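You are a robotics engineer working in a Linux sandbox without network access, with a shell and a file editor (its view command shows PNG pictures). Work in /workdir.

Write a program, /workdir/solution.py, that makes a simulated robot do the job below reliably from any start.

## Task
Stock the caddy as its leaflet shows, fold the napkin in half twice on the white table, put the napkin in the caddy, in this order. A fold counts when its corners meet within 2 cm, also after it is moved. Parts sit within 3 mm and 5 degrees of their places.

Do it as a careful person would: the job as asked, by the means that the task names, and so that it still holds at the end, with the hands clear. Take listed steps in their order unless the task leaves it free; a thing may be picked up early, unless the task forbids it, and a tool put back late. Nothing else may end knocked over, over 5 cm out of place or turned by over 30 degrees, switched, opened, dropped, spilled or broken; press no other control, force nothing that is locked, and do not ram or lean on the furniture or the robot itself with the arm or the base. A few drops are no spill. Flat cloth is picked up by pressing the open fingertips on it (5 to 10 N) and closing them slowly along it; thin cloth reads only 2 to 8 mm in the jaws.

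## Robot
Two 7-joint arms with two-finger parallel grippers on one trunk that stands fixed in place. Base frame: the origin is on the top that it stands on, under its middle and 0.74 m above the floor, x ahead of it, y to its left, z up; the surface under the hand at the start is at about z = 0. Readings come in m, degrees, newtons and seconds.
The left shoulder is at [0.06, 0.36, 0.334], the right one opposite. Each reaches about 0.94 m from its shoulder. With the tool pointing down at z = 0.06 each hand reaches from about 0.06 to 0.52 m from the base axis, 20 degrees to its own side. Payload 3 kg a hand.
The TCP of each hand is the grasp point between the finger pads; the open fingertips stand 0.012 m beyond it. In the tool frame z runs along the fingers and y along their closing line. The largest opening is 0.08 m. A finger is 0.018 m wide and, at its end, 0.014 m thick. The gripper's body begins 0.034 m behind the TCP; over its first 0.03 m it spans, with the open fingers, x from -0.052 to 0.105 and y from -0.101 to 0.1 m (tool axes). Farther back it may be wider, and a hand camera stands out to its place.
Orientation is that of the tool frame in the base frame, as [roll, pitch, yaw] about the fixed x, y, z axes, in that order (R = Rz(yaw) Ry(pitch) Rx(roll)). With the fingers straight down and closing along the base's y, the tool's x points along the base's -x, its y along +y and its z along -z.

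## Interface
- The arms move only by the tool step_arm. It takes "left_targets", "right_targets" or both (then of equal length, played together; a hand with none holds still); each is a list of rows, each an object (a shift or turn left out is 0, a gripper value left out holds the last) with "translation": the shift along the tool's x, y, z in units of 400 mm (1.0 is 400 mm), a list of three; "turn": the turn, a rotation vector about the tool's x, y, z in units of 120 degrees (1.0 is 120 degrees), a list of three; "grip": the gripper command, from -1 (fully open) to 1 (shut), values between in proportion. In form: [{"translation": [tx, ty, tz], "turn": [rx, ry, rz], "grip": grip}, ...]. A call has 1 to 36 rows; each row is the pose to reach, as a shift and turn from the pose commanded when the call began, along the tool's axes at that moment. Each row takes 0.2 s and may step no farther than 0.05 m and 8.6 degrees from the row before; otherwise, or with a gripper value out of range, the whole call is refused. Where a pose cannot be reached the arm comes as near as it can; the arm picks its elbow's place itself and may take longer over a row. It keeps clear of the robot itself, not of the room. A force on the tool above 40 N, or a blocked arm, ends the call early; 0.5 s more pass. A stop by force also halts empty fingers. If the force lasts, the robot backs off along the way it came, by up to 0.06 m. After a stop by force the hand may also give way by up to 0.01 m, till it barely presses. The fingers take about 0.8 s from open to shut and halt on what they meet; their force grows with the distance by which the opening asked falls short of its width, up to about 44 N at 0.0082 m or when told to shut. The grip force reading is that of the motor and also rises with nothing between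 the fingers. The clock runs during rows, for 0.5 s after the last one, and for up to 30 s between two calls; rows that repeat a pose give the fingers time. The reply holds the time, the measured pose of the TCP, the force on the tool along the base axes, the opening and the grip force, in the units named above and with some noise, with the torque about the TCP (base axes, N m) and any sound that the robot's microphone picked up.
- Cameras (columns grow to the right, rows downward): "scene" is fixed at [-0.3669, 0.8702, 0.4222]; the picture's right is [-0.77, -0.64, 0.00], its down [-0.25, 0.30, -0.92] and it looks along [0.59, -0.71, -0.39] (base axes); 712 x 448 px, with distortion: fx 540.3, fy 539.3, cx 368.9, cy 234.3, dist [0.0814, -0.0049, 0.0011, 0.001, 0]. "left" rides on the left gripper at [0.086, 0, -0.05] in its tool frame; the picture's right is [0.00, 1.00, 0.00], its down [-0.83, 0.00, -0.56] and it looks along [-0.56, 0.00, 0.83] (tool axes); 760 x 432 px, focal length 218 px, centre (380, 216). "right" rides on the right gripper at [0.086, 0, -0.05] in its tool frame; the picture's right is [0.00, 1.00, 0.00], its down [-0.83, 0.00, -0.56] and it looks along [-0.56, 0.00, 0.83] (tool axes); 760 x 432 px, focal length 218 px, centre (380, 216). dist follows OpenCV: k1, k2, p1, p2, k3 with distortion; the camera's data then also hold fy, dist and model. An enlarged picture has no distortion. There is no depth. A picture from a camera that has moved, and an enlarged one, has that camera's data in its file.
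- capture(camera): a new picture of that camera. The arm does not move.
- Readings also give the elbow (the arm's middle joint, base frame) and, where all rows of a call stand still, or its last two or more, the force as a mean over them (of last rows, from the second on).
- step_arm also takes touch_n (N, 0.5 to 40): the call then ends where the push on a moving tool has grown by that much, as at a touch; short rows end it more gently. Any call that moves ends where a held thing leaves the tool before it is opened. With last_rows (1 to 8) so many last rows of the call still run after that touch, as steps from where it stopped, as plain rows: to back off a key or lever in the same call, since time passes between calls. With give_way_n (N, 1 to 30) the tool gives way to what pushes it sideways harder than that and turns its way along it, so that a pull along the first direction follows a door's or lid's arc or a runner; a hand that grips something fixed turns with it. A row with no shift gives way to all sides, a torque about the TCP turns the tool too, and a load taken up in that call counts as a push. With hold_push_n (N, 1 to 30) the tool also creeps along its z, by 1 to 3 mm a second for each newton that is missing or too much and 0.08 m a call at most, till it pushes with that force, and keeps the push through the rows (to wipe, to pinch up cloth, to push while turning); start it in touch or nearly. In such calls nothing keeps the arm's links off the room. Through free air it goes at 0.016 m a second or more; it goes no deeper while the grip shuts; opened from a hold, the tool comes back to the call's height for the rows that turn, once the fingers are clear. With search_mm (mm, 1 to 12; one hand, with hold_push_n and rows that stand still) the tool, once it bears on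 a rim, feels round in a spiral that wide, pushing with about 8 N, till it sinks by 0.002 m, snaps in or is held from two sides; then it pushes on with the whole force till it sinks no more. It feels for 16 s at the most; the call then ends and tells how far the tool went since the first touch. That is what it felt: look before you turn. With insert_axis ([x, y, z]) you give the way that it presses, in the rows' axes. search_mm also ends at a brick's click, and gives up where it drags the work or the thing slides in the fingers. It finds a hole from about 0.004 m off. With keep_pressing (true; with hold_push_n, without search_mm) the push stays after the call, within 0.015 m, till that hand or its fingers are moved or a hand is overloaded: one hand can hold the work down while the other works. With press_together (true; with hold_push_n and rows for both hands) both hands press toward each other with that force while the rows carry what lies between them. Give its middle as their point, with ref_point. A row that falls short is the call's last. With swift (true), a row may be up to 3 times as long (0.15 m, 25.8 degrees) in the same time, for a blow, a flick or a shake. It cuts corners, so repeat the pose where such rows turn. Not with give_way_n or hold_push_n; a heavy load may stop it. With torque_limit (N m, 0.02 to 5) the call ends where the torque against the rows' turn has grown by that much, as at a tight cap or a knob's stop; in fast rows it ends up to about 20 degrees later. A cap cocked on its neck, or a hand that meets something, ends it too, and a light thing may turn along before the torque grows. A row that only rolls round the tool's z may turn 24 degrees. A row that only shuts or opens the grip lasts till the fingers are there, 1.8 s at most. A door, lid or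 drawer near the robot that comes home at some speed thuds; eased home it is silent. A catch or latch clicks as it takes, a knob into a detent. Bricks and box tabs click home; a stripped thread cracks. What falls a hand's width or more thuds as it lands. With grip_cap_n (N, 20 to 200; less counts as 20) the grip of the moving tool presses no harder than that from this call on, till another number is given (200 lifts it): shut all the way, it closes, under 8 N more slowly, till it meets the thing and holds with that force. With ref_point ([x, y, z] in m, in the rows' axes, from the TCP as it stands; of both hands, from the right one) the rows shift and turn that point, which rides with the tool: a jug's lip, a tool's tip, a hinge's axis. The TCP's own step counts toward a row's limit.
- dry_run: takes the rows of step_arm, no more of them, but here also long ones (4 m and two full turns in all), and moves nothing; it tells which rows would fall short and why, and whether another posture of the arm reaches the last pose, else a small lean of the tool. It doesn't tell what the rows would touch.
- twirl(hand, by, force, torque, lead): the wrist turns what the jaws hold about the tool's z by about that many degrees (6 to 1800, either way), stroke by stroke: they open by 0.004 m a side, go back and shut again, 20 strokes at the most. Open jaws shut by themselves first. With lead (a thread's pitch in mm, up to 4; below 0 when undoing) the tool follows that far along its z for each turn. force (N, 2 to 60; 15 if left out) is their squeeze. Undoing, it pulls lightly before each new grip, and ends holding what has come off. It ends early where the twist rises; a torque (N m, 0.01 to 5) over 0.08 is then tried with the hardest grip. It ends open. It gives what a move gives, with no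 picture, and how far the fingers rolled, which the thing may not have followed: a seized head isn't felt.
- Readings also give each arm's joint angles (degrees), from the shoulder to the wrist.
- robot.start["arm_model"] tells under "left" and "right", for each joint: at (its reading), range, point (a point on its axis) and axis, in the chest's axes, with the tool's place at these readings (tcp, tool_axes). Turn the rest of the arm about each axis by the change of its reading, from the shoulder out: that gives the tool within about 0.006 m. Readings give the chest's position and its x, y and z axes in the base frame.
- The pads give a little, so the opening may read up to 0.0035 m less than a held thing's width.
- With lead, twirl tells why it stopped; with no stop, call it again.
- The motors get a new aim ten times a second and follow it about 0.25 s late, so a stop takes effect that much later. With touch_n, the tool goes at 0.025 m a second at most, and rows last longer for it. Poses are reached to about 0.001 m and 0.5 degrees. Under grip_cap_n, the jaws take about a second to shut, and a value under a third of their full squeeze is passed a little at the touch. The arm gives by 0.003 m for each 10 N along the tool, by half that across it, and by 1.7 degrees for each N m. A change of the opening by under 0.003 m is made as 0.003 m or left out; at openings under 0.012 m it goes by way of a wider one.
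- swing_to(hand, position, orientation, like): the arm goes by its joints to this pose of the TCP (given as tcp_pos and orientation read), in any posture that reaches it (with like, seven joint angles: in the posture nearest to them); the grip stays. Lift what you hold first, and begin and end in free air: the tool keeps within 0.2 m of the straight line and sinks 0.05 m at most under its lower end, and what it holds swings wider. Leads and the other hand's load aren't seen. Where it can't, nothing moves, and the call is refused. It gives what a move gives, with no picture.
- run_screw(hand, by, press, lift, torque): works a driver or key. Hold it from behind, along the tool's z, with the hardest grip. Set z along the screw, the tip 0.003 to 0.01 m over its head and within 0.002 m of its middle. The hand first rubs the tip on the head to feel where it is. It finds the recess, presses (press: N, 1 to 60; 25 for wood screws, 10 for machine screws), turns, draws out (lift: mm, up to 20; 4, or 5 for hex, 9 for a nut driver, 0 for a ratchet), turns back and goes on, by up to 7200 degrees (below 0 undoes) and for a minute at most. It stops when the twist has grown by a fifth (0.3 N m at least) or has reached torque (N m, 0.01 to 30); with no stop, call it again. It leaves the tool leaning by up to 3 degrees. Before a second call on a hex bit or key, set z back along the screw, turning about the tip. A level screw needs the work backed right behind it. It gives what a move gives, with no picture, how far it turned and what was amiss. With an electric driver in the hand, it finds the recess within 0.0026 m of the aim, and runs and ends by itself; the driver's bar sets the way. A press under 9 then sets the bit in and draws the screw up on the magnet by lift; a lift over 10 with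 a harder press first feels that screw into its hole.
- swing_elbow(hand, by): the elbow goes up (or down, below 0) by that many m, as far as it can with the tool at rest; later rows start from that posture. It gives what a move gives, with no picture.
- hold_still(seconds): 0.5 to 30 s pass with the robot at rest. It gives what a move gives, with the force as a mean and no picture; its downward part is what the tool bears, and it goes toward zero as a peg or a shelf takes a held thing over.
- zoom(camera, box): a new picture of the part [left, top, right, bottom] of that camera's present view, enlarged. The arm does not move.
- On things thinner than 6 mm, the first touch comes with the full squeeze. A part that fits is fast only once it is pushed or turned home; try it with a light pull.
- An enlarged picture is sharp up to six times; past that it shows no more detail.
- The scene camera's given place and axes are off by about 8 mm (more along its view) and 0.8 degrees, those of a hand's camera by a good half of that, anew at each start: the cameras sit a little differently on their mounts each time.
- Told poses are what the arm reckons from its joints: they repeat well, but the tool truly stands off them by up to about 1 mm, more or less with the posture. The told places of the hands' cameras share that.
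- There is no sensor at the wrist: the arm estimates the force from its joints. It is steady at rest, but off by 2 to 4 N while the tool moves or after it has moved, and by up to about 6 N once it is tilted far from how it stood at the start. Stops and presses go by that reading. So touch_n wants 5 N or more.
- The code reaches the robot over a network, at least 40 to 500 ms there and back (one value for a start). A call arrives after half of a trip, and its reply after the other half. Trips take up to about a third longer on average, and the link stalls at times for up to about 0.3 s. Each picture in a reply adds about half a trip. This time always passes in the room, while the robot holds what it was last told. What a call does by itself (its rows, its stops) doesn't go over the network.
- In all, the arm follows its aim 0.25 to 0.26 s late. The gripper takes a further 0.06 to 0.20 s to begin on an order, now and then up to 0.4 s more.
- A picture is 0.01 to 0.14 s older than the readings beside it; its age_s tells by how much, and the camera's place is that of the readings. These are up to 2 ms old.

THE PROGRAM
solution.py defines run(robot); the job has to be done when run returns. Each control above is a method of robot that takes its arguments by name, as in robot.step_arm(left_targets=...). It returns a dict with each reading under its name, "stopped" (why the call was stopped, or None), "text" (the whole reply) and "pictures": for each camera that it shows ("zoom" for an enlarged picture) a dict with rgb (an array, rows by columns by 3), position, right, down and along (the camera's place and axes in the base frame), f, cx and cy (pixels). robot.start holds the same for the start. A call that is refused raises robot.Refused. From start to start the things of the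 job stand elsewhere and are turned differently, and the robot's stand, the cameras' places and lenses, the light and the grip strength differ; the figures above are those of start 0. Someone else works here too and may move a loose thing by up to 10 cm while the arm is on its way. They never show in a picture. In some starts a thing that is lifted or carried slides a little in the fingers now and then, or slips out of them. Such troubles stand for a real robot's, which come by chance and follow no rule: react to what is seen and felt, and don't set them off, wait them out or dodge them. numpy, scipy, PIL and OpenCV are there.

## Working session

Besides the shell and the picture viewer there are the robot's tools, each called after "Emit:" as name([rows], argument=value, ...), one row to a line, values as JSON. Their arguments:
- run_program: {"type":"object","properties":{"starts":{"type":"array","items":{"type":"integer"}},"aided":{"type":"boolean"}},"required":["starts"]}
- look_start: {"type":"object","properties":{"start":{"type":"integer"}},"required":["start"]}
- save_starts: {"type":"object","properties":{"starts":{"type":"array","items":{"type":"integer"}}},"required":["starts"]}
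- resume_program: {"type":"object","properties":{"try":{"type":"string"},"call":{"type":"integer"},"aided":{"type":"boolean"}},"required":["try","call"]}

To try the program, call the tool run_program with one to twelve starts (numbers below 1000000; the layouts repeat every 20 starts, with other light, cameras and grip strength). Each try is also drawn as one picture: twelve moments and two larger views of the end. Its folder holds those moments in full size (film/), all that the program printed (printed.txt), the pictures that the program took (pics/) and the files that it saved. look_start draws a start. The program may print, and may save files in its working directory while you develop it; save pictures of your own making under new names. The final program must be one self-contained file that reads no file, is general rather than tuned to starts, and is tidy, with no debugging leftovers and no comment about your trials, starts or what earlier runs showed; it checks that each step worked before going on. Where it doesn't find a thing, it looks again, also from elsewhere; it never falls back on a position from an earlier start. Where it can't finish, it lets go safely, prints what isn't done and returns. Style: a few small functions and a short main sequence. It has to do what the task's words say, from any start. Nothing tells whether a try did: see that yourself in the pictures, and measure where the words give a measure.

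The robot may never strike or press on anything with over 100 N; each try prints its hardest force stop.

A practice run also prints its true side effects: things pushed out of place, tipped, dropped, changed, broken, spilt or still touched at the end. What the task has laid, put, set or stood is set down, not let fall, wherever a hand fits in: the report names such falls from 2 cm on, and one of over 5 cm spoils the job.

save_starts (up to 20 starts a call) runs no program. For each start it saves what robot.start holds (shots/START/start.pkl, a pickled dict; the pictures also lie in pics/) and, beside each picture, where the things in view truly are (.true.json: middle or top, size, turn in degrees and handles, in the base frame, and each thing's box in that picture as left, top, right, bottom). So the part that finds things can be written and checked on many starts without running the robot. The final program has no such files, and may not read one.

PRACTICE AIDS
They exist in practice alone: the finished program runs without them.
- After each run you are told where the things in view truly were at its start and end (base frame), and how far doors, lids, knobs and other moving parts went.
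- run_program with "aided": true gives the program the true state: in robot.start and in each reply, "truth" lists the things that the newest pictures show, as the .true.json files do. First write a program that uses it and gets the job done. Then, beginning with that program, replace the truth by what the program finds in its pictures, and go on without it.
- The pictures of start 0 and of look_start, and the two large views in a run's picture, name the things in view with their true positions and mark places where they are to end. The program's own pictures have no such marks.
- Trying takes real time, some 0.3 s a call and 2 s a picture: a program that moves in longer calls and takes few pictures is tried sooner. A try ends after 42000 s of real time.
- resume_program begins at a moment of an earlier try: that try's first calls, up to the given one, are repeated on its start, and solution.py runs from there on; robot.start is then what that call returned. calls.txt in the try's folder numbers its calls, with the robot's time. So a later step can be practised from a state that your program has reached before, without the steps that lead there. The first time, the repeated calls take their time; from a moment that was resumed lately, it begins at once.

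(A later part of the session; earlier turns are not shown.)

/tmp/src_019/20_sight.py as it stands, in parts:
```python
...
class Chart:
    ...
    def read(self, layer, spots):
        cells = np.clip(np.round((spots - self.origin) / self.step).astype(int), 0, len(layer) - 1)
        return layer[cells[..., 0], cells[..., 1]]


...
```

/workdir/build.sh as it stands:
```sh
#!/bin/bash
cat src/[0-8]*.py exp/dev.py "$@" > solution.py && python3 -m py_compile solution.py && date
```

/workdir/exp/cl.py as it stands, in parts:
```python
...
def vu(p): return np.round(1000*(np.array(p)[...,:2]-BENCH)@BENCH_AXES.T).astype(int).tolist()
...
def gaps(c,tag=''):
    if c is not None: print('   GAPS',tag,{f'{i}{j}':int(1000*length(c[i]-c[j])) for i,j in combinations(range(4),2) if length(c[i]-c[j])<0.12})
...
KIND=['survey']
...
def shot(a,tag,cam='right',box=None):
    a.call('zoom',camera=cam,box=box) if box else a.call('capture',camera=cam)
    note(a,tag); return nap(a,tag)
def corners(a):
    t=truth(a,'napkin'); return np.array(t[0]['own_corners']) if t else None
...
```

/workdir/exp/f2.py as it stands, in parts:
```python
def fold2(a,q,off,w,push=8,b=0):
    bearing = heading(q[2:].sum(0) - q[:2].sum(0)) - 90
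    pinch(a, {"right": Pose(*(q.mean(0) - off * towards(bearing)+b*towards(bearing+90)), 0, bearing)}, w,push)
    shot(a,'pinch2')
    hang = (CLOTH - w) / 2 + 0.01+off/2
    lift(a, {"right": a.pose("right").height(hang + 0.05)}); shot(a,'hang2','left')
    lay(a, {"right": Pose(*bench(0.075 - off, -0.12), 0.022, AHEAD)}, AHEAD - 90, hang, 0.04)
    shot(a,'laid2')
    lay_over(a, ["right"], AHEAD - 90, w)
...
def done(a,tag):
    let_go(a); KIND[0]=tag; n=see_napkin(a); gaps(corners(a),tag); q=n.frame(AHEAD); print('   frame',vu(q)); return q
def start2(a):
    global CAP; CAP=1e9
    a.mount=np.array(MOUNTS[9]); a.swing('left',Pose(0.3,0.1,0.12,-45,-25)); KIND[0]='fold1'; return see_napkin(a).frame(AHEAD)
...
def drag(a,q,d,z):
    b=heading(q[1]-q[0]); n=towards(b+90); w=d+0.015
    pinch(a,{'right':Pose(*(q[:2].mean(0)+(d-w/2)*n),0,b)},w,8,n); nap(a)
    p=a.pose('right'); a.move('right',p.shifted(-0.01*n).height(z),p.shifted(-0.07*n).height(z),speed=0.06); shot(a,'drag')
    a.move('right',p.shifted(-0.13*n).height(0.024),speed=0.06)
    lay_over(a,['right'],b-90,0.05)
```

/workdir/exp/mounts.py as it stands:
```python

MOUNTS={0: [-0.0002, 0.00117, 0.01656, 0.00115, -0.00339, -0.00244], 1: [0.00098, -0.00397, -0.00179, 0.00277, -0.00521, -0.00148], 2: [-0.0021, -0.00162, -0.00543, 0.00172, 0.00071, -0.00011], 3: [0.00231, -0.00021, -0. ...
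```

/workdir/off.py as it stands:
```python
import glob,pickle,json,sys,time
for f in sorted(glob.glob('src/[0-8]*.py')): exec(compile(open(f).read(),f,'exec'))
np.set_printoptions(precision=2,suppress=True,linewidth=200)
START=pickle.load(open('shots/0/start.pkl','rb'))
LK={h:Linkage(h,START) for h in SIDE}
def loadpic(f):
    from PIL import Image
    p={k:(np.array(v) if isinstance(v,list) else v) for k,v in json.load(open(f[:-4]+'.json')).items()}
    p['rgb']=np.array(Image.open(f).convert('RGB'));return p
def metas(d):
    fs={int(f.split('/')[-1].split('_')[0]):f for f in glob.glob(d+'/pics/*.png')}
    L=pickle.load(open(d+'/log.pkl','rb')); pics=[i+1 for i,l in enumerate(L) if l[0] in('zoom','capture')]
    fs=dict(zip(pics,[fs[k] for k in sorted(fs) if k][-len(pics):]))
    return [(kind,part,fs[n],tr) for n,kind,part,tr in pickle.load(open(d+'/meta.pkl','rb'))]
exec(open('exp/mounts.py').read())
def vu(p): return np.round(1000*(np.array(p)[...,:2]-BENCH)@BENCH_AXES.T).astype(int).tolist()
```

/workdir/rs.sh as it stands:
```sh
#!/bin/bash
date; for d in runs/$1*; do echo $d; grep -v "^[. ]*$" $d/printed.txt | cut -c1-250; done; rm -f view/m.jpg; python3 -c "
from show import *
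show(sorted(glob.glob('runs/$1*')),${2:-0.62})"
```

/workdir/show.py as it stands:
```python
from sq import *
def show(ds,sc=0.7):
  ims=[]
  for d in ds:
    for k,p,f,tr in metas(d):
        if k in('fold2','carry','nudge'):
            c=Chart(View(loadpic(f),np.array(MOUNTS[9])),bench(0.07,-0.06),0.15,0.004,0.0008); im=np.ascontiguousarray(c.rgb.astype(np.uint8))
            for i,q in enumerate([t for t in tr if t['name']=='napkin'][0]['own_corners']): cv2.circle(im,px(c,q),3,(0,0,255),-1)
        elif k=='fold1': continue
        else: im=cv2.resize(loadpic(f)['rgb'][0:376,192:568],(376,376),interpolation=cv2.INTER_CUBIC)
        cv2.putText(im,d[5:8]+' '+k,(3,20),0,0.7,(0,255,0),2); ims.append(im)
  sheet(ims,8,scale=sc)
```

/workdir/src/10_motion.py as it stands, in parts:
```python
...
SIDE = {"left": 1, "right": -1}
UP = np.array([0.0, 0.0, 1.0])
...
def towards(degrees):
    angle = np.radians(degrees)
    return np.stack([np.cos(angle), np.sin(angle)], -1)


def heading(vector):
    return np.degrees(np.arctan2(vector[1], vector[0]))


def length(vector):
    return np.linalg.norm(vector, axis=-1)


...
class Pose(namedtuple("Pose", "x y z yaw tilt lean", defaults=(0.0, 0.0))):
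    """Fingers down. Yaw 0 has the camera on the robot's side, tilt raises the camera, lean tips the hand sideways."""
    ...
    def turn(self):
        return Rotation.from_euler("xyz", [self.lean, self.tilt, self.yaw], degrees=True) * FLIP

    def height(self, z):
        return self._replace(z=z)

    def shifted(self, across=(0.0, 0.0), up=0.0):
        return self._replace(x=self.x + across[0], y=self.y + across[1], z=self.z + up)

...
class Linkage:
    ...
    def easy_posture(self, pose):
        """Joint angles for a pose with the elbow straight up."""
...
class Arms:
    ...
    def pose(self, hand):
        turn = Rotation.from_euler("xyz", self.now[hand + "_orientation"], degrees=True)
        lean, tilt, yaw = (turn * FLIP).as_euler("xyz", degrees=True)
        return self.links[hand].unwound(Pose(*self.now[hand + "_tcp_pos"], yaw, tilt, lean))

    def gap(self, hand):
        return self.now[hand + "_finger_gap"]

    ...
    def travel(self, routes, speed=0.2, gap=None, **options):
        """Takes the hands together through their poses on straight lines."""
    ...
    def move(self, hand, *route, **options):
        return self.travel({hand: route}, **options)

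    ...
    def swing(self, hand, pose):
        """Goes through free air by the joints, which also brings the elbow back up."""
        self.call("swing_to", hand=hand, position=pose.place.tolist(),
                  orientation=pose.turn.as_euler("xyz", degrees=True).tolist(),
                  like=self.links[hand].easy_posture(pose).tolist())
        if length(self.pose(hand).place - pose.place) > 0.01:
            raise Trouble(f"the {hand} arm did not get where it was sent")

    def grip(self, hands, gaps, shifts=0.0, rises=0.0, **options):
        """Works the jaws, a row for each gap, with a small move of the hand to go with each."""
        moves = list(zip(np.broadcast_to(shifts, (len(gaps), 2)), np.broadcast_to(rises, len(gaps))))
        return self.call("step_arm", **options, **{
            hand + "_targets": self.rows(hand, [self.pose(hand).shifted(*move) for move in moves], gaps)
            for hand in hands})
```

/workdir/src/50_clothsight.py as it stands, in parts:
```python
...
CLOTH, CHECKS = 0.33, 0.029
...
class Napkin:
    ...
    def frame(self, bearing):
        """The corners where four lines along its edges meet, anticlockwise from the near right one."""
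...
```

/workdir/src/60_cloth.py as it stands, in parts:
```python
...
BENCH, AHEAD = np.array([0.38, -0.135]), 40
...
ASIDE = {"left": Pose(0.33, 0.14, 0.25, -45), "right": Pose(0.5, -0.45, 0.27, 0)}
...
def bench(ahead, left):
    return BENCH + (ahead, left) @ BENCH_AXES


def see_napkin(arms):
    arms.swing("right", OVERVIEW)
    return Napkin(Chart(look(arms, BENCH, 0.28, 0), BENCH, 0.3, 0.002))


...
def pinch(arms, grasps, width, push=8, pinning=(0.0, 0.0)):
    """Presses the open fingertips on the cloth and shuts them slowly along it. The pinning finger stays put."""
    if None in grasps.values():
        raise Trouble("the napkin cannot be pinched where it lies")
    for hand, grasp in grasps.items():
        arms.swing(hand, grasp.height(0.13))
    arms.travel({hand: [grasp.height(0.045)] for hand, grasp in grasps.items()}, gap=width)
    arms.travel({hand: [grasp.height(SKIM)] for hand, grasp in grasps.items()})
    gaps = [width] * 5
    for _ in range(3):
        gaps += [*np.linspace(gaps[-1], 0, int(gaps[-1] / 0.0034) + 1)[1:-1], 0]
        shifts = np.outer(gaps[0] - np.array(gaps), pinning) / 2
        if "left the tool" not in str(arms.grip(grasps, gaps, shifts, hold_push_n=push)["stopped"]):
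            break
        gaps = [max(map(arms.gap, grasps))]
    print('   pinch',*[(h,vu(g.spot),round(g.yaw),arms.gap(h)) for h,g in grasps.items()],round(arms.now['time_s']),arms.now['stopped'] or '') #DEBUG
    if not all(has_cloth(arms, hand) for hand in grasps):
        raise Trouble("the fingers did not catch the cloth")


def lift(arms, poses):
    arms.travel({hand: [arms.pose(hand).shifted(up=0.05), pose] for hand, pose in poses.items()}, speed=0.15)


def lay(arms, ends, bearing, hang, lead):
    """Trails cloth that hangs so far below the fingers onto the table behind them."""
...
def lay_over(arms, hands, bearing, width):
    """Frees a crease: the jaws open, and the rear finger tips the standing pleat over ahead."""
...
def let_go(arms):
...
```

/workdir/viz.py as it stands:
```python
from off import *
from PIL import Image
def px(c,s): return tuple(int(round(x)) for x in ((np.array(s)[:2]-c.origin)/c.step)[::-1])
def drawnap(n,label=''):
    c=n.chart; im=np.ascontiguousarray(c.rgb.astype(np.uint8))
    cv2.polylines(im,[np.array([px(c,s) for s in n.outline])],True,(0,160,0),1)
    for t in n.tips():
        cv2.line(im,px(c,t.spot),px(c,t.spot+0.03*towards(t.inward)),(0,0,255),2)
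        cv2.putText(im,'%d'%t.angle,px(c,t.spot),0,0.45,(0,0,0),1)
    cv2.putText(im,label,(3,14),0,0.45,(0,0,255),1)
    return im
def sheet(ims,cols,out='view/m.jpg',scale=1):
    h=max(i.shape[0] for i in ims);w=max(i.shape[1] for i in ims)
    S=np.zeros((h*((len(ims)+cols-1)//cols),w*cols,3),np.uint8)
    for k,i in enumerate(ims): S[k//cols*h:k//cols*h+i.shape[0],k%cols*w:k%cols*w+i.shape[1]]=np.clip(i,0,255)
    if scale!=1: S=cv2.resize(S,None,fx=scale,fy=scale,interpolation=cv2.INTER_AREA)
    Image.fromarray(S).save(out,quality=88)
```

View /workdir/view/m.jpg

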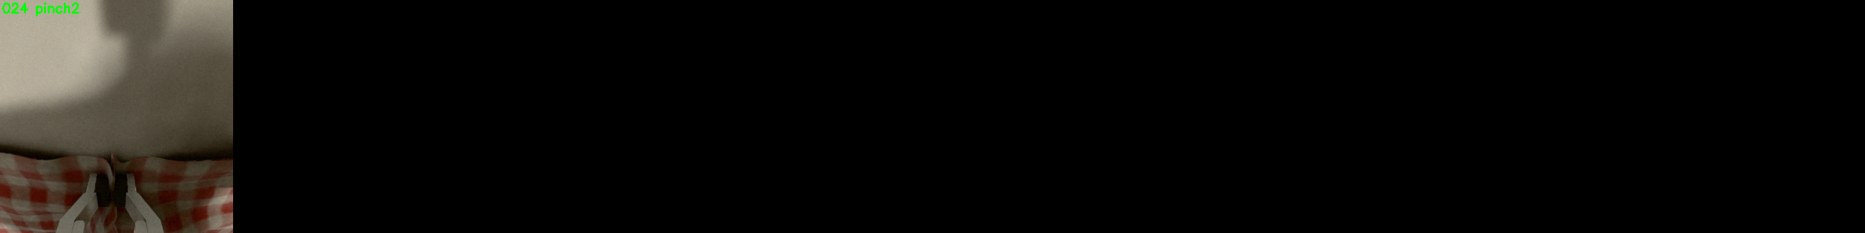

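```bash
cd /workdir && cat > /tmp/b.py <<'E'
from sq import *
L=pickle.load(open('runs/024_start9/log.pkl','rb')); print(L[-1][2]['text'][:1100])
L=pickle.load(open('runs/023_start9/log.pkl','rb'))
for l in L[-3:]: print({k:v for k,v in l[2].items() if 'joint' in k or 'tcp' in k or 'ft_' in k})
ims=[np.array(Image.open(sorted(glob.glob(f'runs/{d}/film/*'))[-1]).convert('RGB')) for d in('023_start9','024_start9')]
print(sorted(glob.glob('runs/024_start9/film/*'))[-3:]); sheet(ims,2,scale=0.8)
E
rm -f view/m.jpg; python3 - < /tmp/b.py
```

```text
time_s: 143.7
left_tcp_pos: [0.2942, -0.0451, 0.1283]
left_orientation: [-179.9, -34.9, 40.4]
left_ft_force: [0.8, 0.2, -1.0]
left_torque: [-0.41, 0.46, 0.17]
left_finger_gap: 0.0499
left_grasp_force: 0.0
left_joint angles: [67.0, 14.4, 2.4, 133.6, -42.5, 54.0, -37.9]
left_elbow: [0.119, 0.213, 0.6199]
left hand out of reach, approached as far as the arm can: row 1 (row 1: the arm would meet the other arm; short by 0.03 m and 0.0 degrees)
right_tcp_pos: [0.4917, -0.0822, 0.0138]
right_orientation: [179.9, -0.1, 40.4]
right_ft_force: [-2.2, 0.7, 9.4]
right_torque: [0.04, -0.04, 0.14]
right_finger_gap: 0.0035
right_grasp_force: 27.5
right_joint angles: [32.1, 30.8, 0.6, 132.0, -1.2, 17.1, -186.8]
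right_elbow: [0.2569, -0.2361, 0.5631]
left joints allow a turn about the tool's z of: [0.0, -10.0]
chest position: [-0.0, -0.0, 0.334]
chest axes: [[1.0, 0.0, 0.0001], [0.0, 1.0, 0.0], [-0.0001, 0.0, 1.0]]
{'left_tcp_pos': [0.4959, -0.0793, 0.0453], 'left_orientation': [-179.8, -30.1, -139.7], 'left_ft_force': [-1.4, 1.5, 1.1], 'left_torque': [-0.1, -0.18, 0.2], 'left_finger_gap': 0.0801, 'left_grasp_force': 0.1, 'left_joint angles': [36.2, 41.0, 3.3, 103.8, 38.1, 48.1, 50.1], 'left_elbow': [0.2752, 0.197, 0.518], 'right_tcp_pos': [0.3953, -0.1642, 0.045], 'right_ft_force': [-2.1, 0.3, 1.3], 'right_joint angles': [24.8, 16.0, 8.3, 160.2, 16.0, -4.4, -24.0], "left joints allow a turn about the tool's z of": [310.0, -70.0], "right joints allow a turn about the tool's z of": [190.0, -250.0]}
{'left_tcp_pos': [0.4957, -0.0792, 0.0188], 'left_orientation': [179.8, -29.7, -139.9], 'left_ft_force': [-0.5, 0.6, 1.3], 'left_torque': [0.2, -0.07, 0.15], 'left_finger_gap': 0.0801, 'left_grasp_force': 0.1, 'left_joint angles': [36.3, 44.4, 3.5, 102.2, 38.1, 46.6, 49.2], 'left_elbow': [0.283, 0.19, 0.502], 'right_tcp_pos': [0.3951, -0.1649, 0.0191], 'right_ft_force': [-1.0, 1.9, -0.2], 'right_joint angles': [22.2, 22.1, 10.3, 158.4, 15.6, -8.4, -24.1], "left joints allow a turn about the tool's z of": [310.0, -80.0], "right joints allow a turn about the tool's z of": [200.0, -260.0]}
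{'left_tcp_pos': [0.4941, -0.0811, 0.0173], 'left_orientation': [180.0, -29.6, -139.9], 'left_ft_force': [-1.3, 2.1, 1.0], 'left_torque': [-0.18, -0.18, 0.36], 'left_finger_gap': 0.0722, 'left_grasp_force': 0.0, 'left_joint angles': [36.4, 44.5, 3.7, 102.4, 38.3, 46.0, 49.2], 'left_elbow': [0.2818, 0.1888, 0.5021], 'right_tcp_pos': [0.3959, -0.164, 0.0152], 'right_ft_force': [-1.6, 1.6, 7.1], 'right_joint angles': [23.7, 22.9, 9.2, 157.9, 16.0, -8.8, -24.0], "left joints allow a turn about the tool's z of": [310.0, -80.0], "right joints allow a turn about the tool's z of": [200.0, -270.0], 'left_mean force': [0.2, 3.08, 6.43]}
['runs/024_start9/film/09_140s.png', 'runs/024_start9/film/10_144s.png', 'runs/024_start9/film/11_144s.png']
```

View /workdir/view/m.jpg

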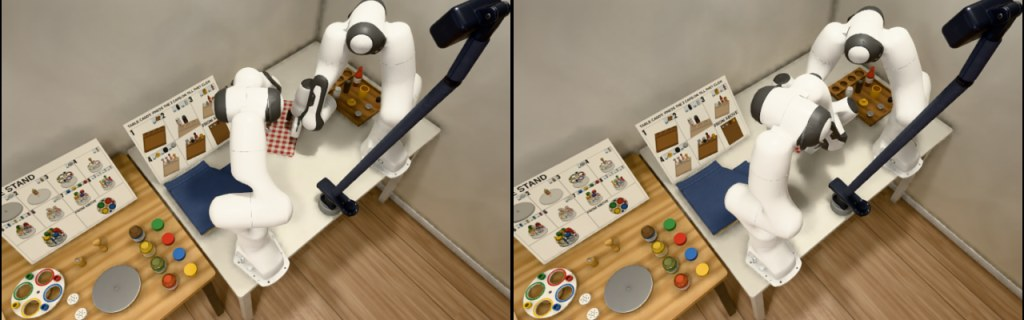

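```bash
cd /workdir
cat >> exp/f2.py <<'E'
def fence(a,spot,bearing,run):
    g=Pose(*(spot-(run+0.009)*towards(bearing)),0,bearing)
    a.swing('right',g.height(0.1)); a.move('right',g.height(0.045),gap=0.013); a.move('right',g.height(0.017))
    s=np.r_[np.zeros(4),np.linspace(0,run,10),run,run,run-0.005]
    r=a.grip(['right'],[0.013]*len(s),np.outer(s,towards(bearing)),hold_push_n=5); print('   fence',vu(a.pose('right').spot),a.pose('right').z,r['stopped']); shot(a,'fence')
E
cat > exp/v.py <<'E'
def main(a):
    q=start2(a); a.swing('left',ASIDE['left']); fold2(a,q,0.0,0.08); q=done(a,'fold2')
    c=np.array(vu(corners(a)))/1000
    fence(a,bench(c[:,0].min()+0.017,c[:,1].min()),AHEAD-90,np.ptp(c[:,1])+0.012); done(a,'nudge')
    c=np.array(vu(corners(a)))/1000
    fence(a,bench(c[:,0].max(),c[:,1].max()-0.017),AHEAD,np.ptp(c[:,0])+0.012); q=done(a,'nudge')
    drag(a,q,0.035,0.06); q=done(a,'carry')
E
sed -i "s/; shot(a,'hang2','left')//" exp/f2.py; sed -i 's/sheet(ims,8,/sheet(ims,5,/' show.py
./build.sh exp/mounts.py exp/cl.py exp/f2.py exp/v.py
```

```text
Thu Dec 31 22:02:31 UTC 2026
```

Emit:
resume_program(try="021_start9", call=53, aided=true)

```text
start 9: the program ran to its end; ended at 197 s after 50 calls; force stops 2, the hardest at 44 N; side effects: none; picture: runs/025_start9/film.png
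truly, at the start (base frame, m): white salt shaker middle [0.402, -0.447, 0.04], turned 90.0 degrees; black pepper shaker middle [0.402, -0.52, 0.04], turned 90.0 degrees; hot sauce bottle middle [0.402, -0.593, 0.064], turned -90.0 degrees; honey pot middle [0.328, -0.56, 0.031], turned 90.0 degrees; honey pot lid middle [0.328, -0.48, 0.021], turned 90.0 degrees; steel shaker cap middle [0.254, -0.447, 0.014], turned 90.0 degrees; steel shaker cap middle [0.254, -0.52, 0.014], turned 90.0 degrees; napkin middle [0.411, -0.239, 0.024], its own corners [[0.364, -0.354, 0.004], [0.411, -0.261, 0.001], [0.502, -0.132, 0.001], [0.342, -0.228, 0.006]], 22% lying open; white table top [0.365, -0.085, 0.0], turned -90.0 degrees; caddy top [0.328, -0.52, 0.006], turned -90.0 degrees; wooden table caddy middle [0.357, -0.52, 0.011], turned -90.0 degrees; leaflet middle [0.626, 0.28, 0.133], turned -89.0 degrees
truly, at the end (base frame, m): white salt shaker middle [0.402, -0.447, 0.04], turned 90.0 degrees; black pepper shaker middle [0.402, -0.52, 0.04], turned 90.0 degrees; hot sauce bottle middle [0.402, -0.593, 0.064], turned -90.0 degrees; honey pot middle [0.328, -0.56, 0.031], turned 90.0 degrees; honey pot lid middle [0.328, -0.48, 0.021], turned 90.0 degrees; steel shaker cap middle [0.254, -0.447, 0.014], turned 90.0 degrees; steel shaker cap middle [0.254, -0.52, 0.014], turned 90.0 degrees; black sauce cap middle [0.254, -0.593, 0.015], turned 90.0 degrees; napkin middle [0.564, -0.237, 0.005], its own corners [[0.457, -0.232, 0.001], [0.467, -0.221, 0.002], [0.446, -0.216, 0.001], [0.459, -0.236, 0.003]], 27% lying open; white table top [0.365, -0.085, 0.0], turned -90.0 degrees; caddy top [0.328, -0.52, 0.006], turned -90.0 degrees; blue shorts middle [0.334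, 0.352, 0.04], its own corners (two of the hem, then the upper outer ends) [[0.391, 0.168, 0.034], [0.407, 0.186, 0.042], [0.487, 0.3, 0.033], [0.487, 0.289, 0.042]], the middle of its top edge [0.495, 0.48, 0.048], 33% lying open; folded beige shorts middle [0.346, 0.325, 0.024], turned -89.0 degrees; folded grey shorts middle [0.338, 0.322, 0.008], turned -91.0 degrees; leaflet middle [0.626, 0.28, 0.133], turned -89.0 degrees; wooden table caddy middle [0.357, -0.52, 0.011], turned -90.0 degrees
```

```bash
cd /workdir && ./rs.sh 025 0.9
```

```text
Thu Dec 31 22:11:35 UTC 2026
runs/025_start9
   T fold1 [[-24, -201], [-16, -189], [-20, 141], [-23, 131]] z [1 1 1 1] open 0.52 top 0.013
   pinch ('right', [58, -32], 40, 0.0024) 136 
   T pinch2 [[-21, -167], [-14, -158], [-18, 113], [-22, 95]] z [2 1 1 2] open 0.42 top 0.033
   T laid2 [[5, 1], [9, 6], [-5, 27], [-3, 8]] z [1 1 1 5] open 0.24 top 0.042
   T fold2 [[5, 1], [9, 6], [-5, 28], [-4, 9]] z [1 1 1 5] open 0.27 top 0.024
   GAPS fold2 {'01': 7, '02': 28, '03': 12, '12': 25, '13': 14, '23': 19}
   frame [[-10, -150], [155, -151], [158, 22], [-3, 25]]
   fence [12, 10] 0.0124 stopped in row 17 (right hand): the force on the tool passed its limit at 40 N (the readings are from after the stop); the commanded pose is now the measured one
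   T fence [[4, 0], [11, 0], [-4, -5], [-3, 1]] z [ 1  1  4 26] open 0.25 top 0.031
   T nudge [[2, -1], [12, 6], [-3, 26], [-6, 9]] z [1 1 1 5] open 0.27 top 0.02
   GAPS nudge {'01': 11, '02': 27, '03': 13, '12': 24, '13': 18, '23': 17}
   frame [[-10, -151], [154, -151], [160, 21], [-5, 20]]
   fence [-17, 9] 0.0126 stopped in row 10 (right hand): the force on the tool passed its limit at 44 N (the readings are from after the stop); the commanded pose is now the measured one
   T fence [[2, -1], [12, 6], [-3, 26], [-6, 9]] z [1 1 1 5] open 0.27 top 0.02
   T nudge [[2, -1], [12, 6], [-3, 26], [-6, 9]] z [1 1 1 5] open 0.27 top 0.02
   GAPS nudge {'01': 11, '02': 27, '03': 13, '12': 24, '13': 18, '23': 17}
   frame [[-10, -151], [154, -151], [160, 21], [-6, 21]]
   pinch ('right', [72, -141], 40, 0.0029) 187 
   T  [[-4, -7], [7, 2], [-7, 21], [-11, 4]] z [1 1 1 5] open 0.24 top 0.041
   T drag [[-2, -74], [12, -69], [-1, -50], [-5, -69]] z [1 2 1 4] open 0.23 top 0.073
   T carry [[-3, -124], [11, -122], [-2, -104], [-4, -128]] z [1 2 1 3] open 0.27 top 0.03
   GAPS carry {'01': 14, '02': 19, '03': 4, '12': 21, '13': 17, '23': 23}
   frame [[-7, -291], [155, -283], [169, -114], [-4, -106]]
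real 499.425945520401 22:11:05
```

View /workdir/view/m.jpg

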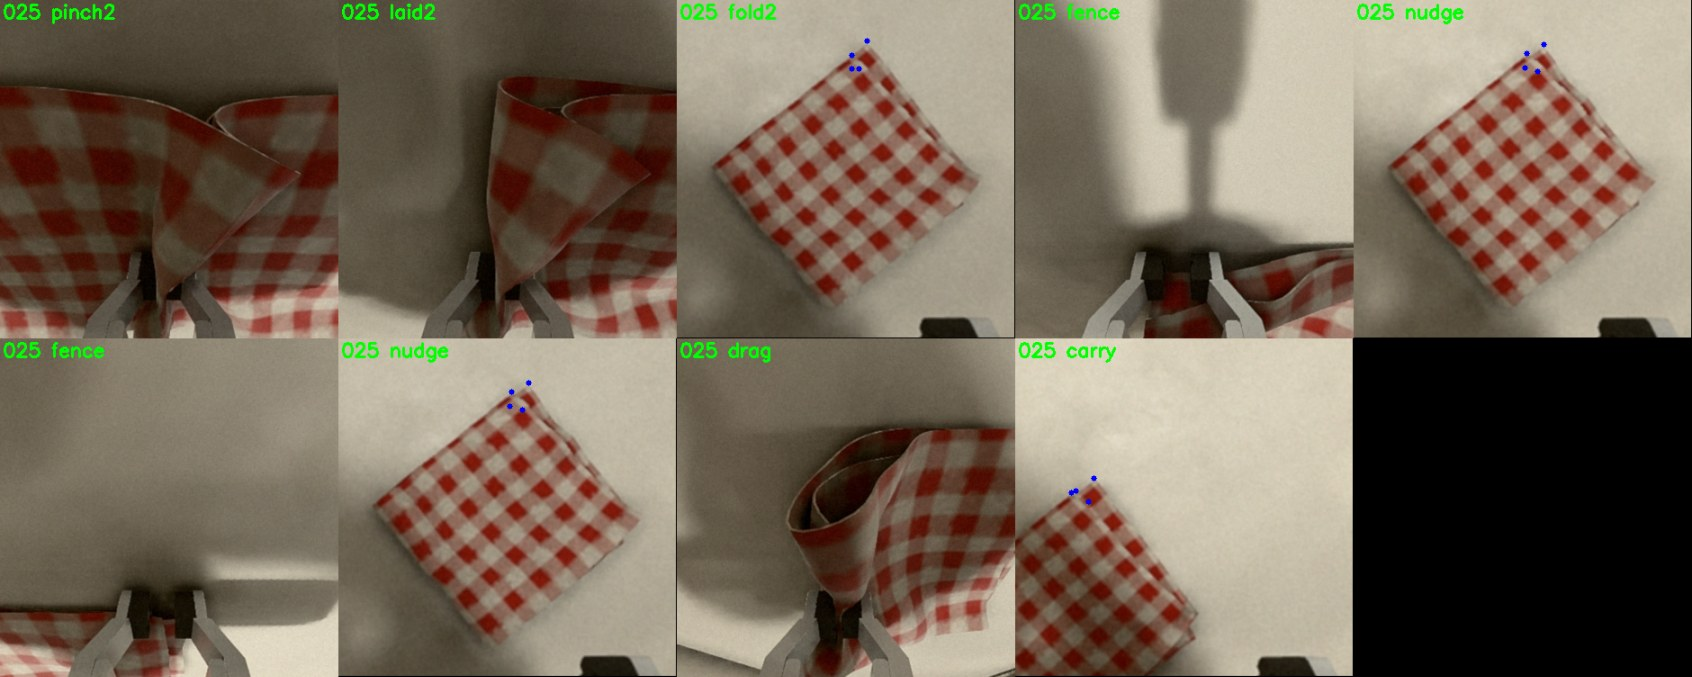

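```bash
cd /workdir
python3 - <<'E'
p='src/60_cloth.py'; s=open(p).read()
s=s.replace('''        if "left the tool" not in str(arms.grip(grasps, gaps, shifts, hold_push_n=push)["stopped"]):
''','''        if "left the tool" not in str(arms.grip(grasps, gaps, shifts, hold_push_n=push, insert_axis=down)["stopped"]):
''').replace('''    gaps = [width] * 5
''','''    gaps, down = [width] * 5, grasp.turn.inv().apply(-UP).tolist()
''')
open(p,'w').write(s)
E
cat >> exp/f2.py <<'E'
def fold2seq(a,q,w,inset=0.022):
    bearing = heading(q[2:].sum(0) - q[:2].sum(0)) - 90; way=towards(bearing)
    L=Pose(*((q[1]+q[2])/2-inset*way),0,bearing,30)
    a.swing('right',Pose(0.45,-0.33,0.2,bearing))
    pinch(a,{'left':L},w); c=shot(a,'pinch2','left')
    R=Pose(*(c[:,:2].mean(0)),0.0175,bearing,-6); R=R.shifted(((L.spot-R.spot)@way-0.125)*way); print(vu(R.spot))
    a.move('right',R.height(0.06).shifted(-0.03*way-0.1*towards(bearing+90)),R.height(0.05).shifted(-0.03*way),R.shifted(-0.02*way,0.008),gap=0.065)
    a.move('right',R,speed=0.08); a.grip(['right'],[0.055,0.045,0.035,0.025,0.015,0]); print('   R',a.gap('right'),a.now['right_ft_force']); shot(a,'pinch2b')
    hang = (CLOTH - w) / 2+0.015
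    lift(a,{h:a.pose(h).height(hang+0.05) for h in SIDE}); shot(a,'hang2')
    d=bench(0.06,-0.08)-q.mean(0)
    lay(a,{h:a.pose(h).shifted(d).height(0.024) for h in SIDE},bearing-90,hang,0.04); shot(a,'laid2')
    lay_over(a,SIDE,bearing-90,w)
    a.travel({h:[a.pose(h).shifted(up=0.05)] for h in SIDE}); a.move('left',a.pose('left').shifted(0.2*towards(bearing+90),0.04))
E
cat > exp/v.py <<'E'
def main(a):
    q=start2(a); fold2seq(a,q,0.08); q=done(a,'fold2')
E
./build.sh exp/mounts.py exp/cl.py exp/f2.py exp/v.py
```

```text
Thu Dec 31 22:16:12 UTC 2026
```

Emit:
resume_program(try="021_start9", call=53, aided=true)

```text
start 9: the program ran to its end; ended at 167 s after 25 calls; force stops 0; side effects: none; picture: runs/026_start9/film.png
truly, at the start (base frame, m): white salt shaker middle [0.402, -0.447, 0.04], turned 90.0 degrees; black pepper shaker middle [0.402, -0.52, 0.04], turned 90.0 degrees; hot sauce bottle middle [0.402, -0.593, 0.064], turned -90.0 degrees; honey pot middle [0.328, -0.56, 0.031], turned 90.0 degrees; honey pot lid middle [0.328, -0.48, 0.021], turned 90.0 degrees; steel shaker cap middle [0.254, -0.447, 0.014], turned 90.0 degrees; steel shaker cap middle [0.254, -0.52, 0.014], turned 90.0 degrees; napkin middle [0.411, -0.239, 0.024], its own corners [[0.364, -0.354, 0.004], [0.411, -0.261, 0.001], [0.502, -0.132, 0.001], [0.342, -0.228, 0.006]], 22% lying open; white table top [0.365, -0.085, 0.0], turned -90.0 degrees; caddy top [0.328, -0.52, 0.006], turned -90.0 degrees; wooden table caddy middle [0.357, -0.52, 0.011], turned -90.0 degrees; leaflet middle [0.626, 0.28, 0.133], turned -89.0 degrees
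truly, at the end (base frame, m): white salt shaker middle [0.402, -0.447, 0.04], turned 90.0 degrees; black pepper shaker middle [0.402, -0.52, 0.04], turned 90.0 degrees; hot sauce bottle middle [0.402, -0.593, 0.064], turned -90.0 degrees; honey pot middle [0.328, -0.56, 0.031], turned 90.0 degrees; honey pot lid middle [0.328, -0.48, 0.021], turned 90.0 degrees; steel shaker cap middle [0.254, -0.447, 0.014], turned 90.0 degrees; steel shaker cap middle [0.254, -0.52, 0.014], turned 90.0 degrees; black sauce cap middle [0.254, -0.593, 0.015], turned 90.0 degrees; napkin middle [0.453, -0.106, 0.007], its own corners [[0.349, -0.13, 0.001], [0.383, -0.061, 0.001], [0.377, -0.047, 0.001], [0.346, -0.105, 0.001]], 27% lying open; white table top [0.365, -0.085, 0.0], turned -90.0 degrees; caddy top [0.328, -0.52, 0.006], turned -90.0 degrees; blue shorts middle [0.334, 0.352, 0.04], its own corners (two of the hem, then the upper outer ends) [[0.391, 0.168, 0.034], [0.407, 0.186, 0.042], [0.487, 0.3, 0.033], [0.487, 0.289, 0.042]], the middle of its top edge [0.495, 0.48, 0.048], 33% lying open; folded beige shorts middle [0.346, 0.325, 0.024], turned -89.0 degrees; folded grey shorts middle [0.338, 0.322, 0.008], turned -91.0 degrees; leaflet middle [0.626, 0.28, 0.133], turned -89.0 degrees; wooden table caddy middle [0.357, -0.52, 0.011], turned -90.0 degrees
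```

```bash
cd /workdir && ./rs.sh 026 0.9
```

```text
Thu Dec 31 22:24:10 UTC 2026
runs/026_start9
   T fold1 [[-24, -201], [-16, -189], [-20, 141], [-23, 131]] z [1 1 1 1] open 0.52 top 0.013
   pinch ('left', [119, -32], 40, 0.0051) 142 
   T pinch2 [[7, -188], [9, -180], [7, 125], [2, 113]] z [2 1 1 3] open 0.42 top 0.036
[-6, -33]
   R 0.002 [-1.2, 0.6, 1.4]
   T pinch2b [[-13, -168], [9, -180], [-1, 118], [-7, 96]] z [1 1 1 3] open 0.41 top 0.039
   T hang2 [[-14, -57], [45, -54], [53, -54], [-2, -18]] z [42  5  4 53] open 0.09 top 0.208
   T laid2 [[-21, 23], [50, 55], [52, 65], [-8, 45]] z [1 1 8 1] open 0.24 top 0.048
   T fold2 [[-21, 24], [50, 55], [54, 69], [-7, 45]] z [1 1 1 1] open 0.27 top 0.029
   GAPS fold2 {'01': 76, '02': 87, '03': 25, '12': 15, '13': 57, '23': 65}
   frame [[-19, -109], [142, -115], [170, 53], [-8, 70]]
real 418.91959381103516 22:23:41
```

View /workdir/view/m.jpg

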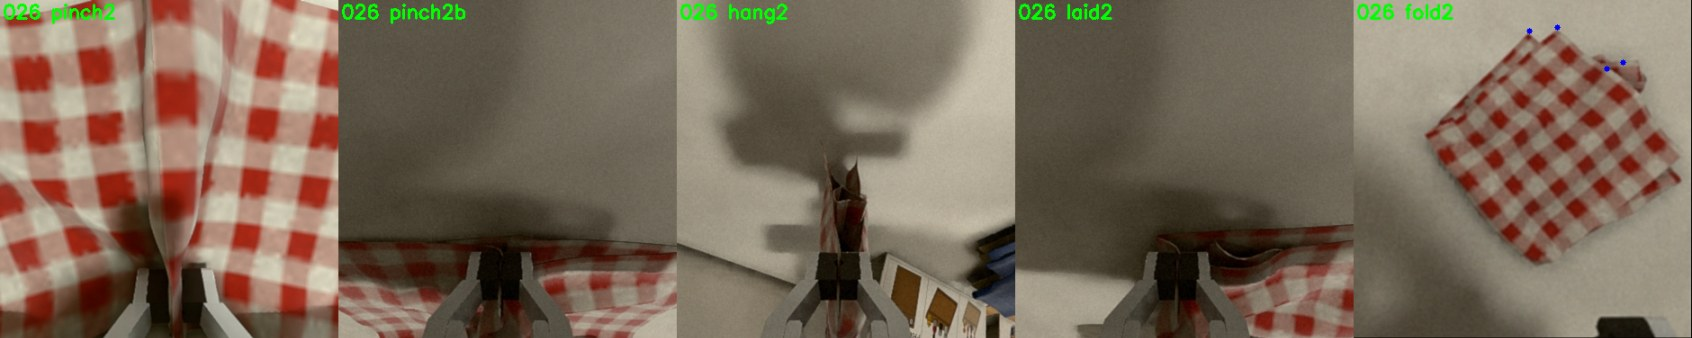

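```bash
cd /workdir
cat >> exp/f2.py <<'E'
def rel(a,tag):
    c=shot(a,tag); p=a.pose('right'); d=(c-p.place); d=np.c_[d[:,:2]@towards(p.yaw+np.array([0,90])).T,d[:,2]+0.012]
    print('   REL',tag,np.round(1000*d[:,:2]).astype(int).tolist(),np.round(1000*length(d)).astype(int))
def fold2(a,q,off,w,push=8,b=0,run=0.06):
    bearing = heading(q[2:].sum(0) - q[:2].sum(0)) - 90
    pinch(a, {"right": Pose(*(q.mean(0) - off * towards(bearing)+b*towards(bearing+90)), 0, bearing)}, w,push)
    rel(a,'pinch2')
    hang = (CLOTH - w) / 2 + 0.01; way=towards(-100); end=Pose(0.40,-0.11,0.022,-10)
    lift(a, {"right": a.pose("right").height(hang + 0.05)})
    lay(a, {"right": end.shifted(-run*way,0.012)}, -100, hang-0.012, 0.04); rel(a,'laid2')
    a.move('right',end,speed=0.08); rel(a,'dragged')
    lay_over(a, ["right"], -100, w)
def drag(a,q,d,z,tilt):
    b=heading(q[1]-q[0]); n=towards(b+90); w=d+0.015
    pinch(a,{'right':Pose(*(q[:2].mean(0)+(d-w/2)*n),0,b,tilt)},w,8,n); rel(a,'pinch3')
    p=a.pose('right'); a.move('right',p.shifted(-0.03*n).height(z),p.shifted(-0.07*n).height(z),p.shifted(-0.13*n).height(0.024),speed=0.06); rel(a,'drag')
    lay_over(a,['right'],b-90,0.02)
def done(a,tag,b=-10):
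    let_go(a); KIND[0]=tag; n=see_napkin(a); c=corners(a); gaps(c,tag); q=n.frame(b); A=towards(b+np.array([0,90])).T
    print('   frame',np.round(1000*(q-q[0])@A).astype(int).tolist(),np.round(1000*(c[:,:2]-q[0])@A).astype(int).tolist()); return q
E
cat > exp/v.py <<'E'
def main(a):
    q=start2(a); a.swing('left',Pose(0.25,0.3,0.3,-20,20)); fold2(a,q,0.0,0.08,8,0.005); q=done(a,'fold2'); drag(a,q,0.035,0.06,20); done(a,'carry')
E
python3 - <<'E'
from off import *
for p in (Pose(0.25,0.3,0.3,-20,20),Pose(0.42,0.4,0.3,0,0)):
    print(LK['left'].easy_posture(p))
E
sed -i 's/Pose(0.25,0.3,0.3,-20,20)/Pose(0.42,0.42,0.3,0)/' exp/v.py; sed -i 's/bench(0.07,-0.06),0.15/(0.4,-0.12),0.17/; s/0.004,0.0008/0.004,0.00091/' show.py; sed -i 's/grep -v "^\[. \]\*\$"/grep -E -v "^[. ]*$|^   T "/' rs.sh
./build.sh exp/mounts.py exp/cl.py exp/f2.py exp/v.py
```

```text
[ 18.1  -52.22   0.08 164.35  -0.58  87.86  -1.75]
[ -6.31 -31.06   0.   154.12  -0.    56.95  -6.32]
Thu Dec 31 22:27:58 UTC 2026
```

Emit:
resume_program(try="021_start9", call=53, aided=true)

```text
start 9: the program ran to its end; ended at 176 s after 31 calls; force stops 0; side effects: none; picture: runs/027_start9/film.png
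truly, at the start (base frame, m): white salt shaker middle [0.402, -0.447, 0.04], turned 90.0 degrees; black pepper shaker middle [0.402, -0.52, 0.04], turned 90.0 degrees; hot sauce bottle middle [0.402, -0.593, 0.064], turned -90.0 degrees; honey pot middle [0.328, -0.56, 0.031], turned 90.0 degrees; honey pot lid middle [0.328, -0.48, 0.021], turned 90.0 degrees; steel shaker cap middle [0.254, -0.447, 0.014], turned 90.0 degrees; steel shaker cap middle [0.254, -0.52, 0.014], turned 90.0 degrees; napkin middle [0.411, -0.239, 0.024], its own corners [[0.364, -0.354, 0.004], [0.411, -0.261, 0.001], [0.502, -0.132, 0.001], [0.342, -0.228, 0.006]], 22% lying open; white table top [0.365, -0.085, 0.0], turned -90.0 degrees; caddy top [0.328, -0.52, 0.006], turned -90.0 degrees; wooden table caddy middle [0.357, -0.52, 0.011], turned -90.0 degrees; leaflet middle [0.626, 0.28, 0.133], turned -89.0 degrees
truly, at the end (base frame, m): white salt shaker middle [0.402, -0.447, 0.04], turned 90.0 degrees; black pepper shaker middle [0.402, -0.52, 0.04], turned 90.0 degrees; hot sauce bottle middle [0.402, -0.593, 0.064], turned -90.0 degrees; honey pot middle [0.328, -0.56, 0.031], turned 90.0 degrees; honey pot lid middle [0.328, -0.48, 0.021], turned 90.0 degrees; steel shaker cap middle [0.254, -0.447, 0.014], turned 90.0 degrees; steel shaker cap middle [0.254, -0.52, 0.014], turned 90.0 degrees; black sauce cap middle [0.254, -0.593, 0.015], turned 90.0 degrees; napkin middle [0.399, -0.168, 0.006], its own corners [[0.336, -0.085, 0.001], [0.348, -0.086, 0.001], [0.353, -0.047, 0.001], [0.361, -0.089, 0.004]], 27% lying open; white table top [0.365, -0.085, 0.0], turned -90.0 degrees; caddy top [0.328, -0.52, 0.006], turned -90.0 degrees; blue shorts middle [0.334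, 0.352, 0.04], its own corners (two of the hem, then the upper outer ends) [[0.391, 0.168, 0.034], [0.407, 0.186, 0.042], [0.487, 0.3, 0.033], [0.487, 0.289, 0.042]], the middle of its top edge [0.495, 0.48, 0.048], 33% lying open; folded beige shorts middle [0.346, 0.325, 0.024], turned -89.0 degrees; folded grey shorts middle [0.338, 0.322, 0.008], turned -91.0 degrees; leaflet middle [0.626, 0.28, 0.133], turned -89.0 degrees; green jar lid middle [0.374, 0.593, 0.011], turned 90.0 degrees
```

```bash
cd /workdir && ./rs.sh 027 0.9
```

```text
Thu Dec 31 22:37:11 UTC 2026
runs/027_start9
   pinch ('right', [58, -27], 40, 0.0026) 142 
   REL pinch2 [[-79, -135], [-72, -128], [-76, 151], [-79, 126]] [157 147 169 149]
   REL laid2 [[-78, 118], [-70, 118], [-69, 106], [-69, 131]] [143 138 128 148]
   REL dragged [[-79, 128], [-69, 129], [-73, 169], [-70, 135]] [151 146 184 152]
   GAPS fold2 {'01': 10, '02': 42, '03': 10, '12': 41, '13': 6, '23': 35}
   frame [[0, 0], [171, 14], [169, 193], [12, 196]] [[5, 156], [15, 157], [11, 198], [13, 163]]
   pinch ('right', [22, -2], -5, 0.0026) 166 
   REL pinch3 [[-66, 124], [-55, 125], [-53, 165], [-53, 130]] [140 137 174 140]
   REL drag [[-66, 136], [-54, 136], [-53, 174], [-42, 132]] [151 147 182 139]
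   GAPS carry {'01': 12, '02': 41, '03': 25, '12': 39, '13': 13, '23': 42}
   frame [[0, 0], [157, 5], [172, 175], [4, 201]] [[2, 158], [14, 159], [12, 198], [27, 158]]
real 495.16552901268005 22:36:38
```

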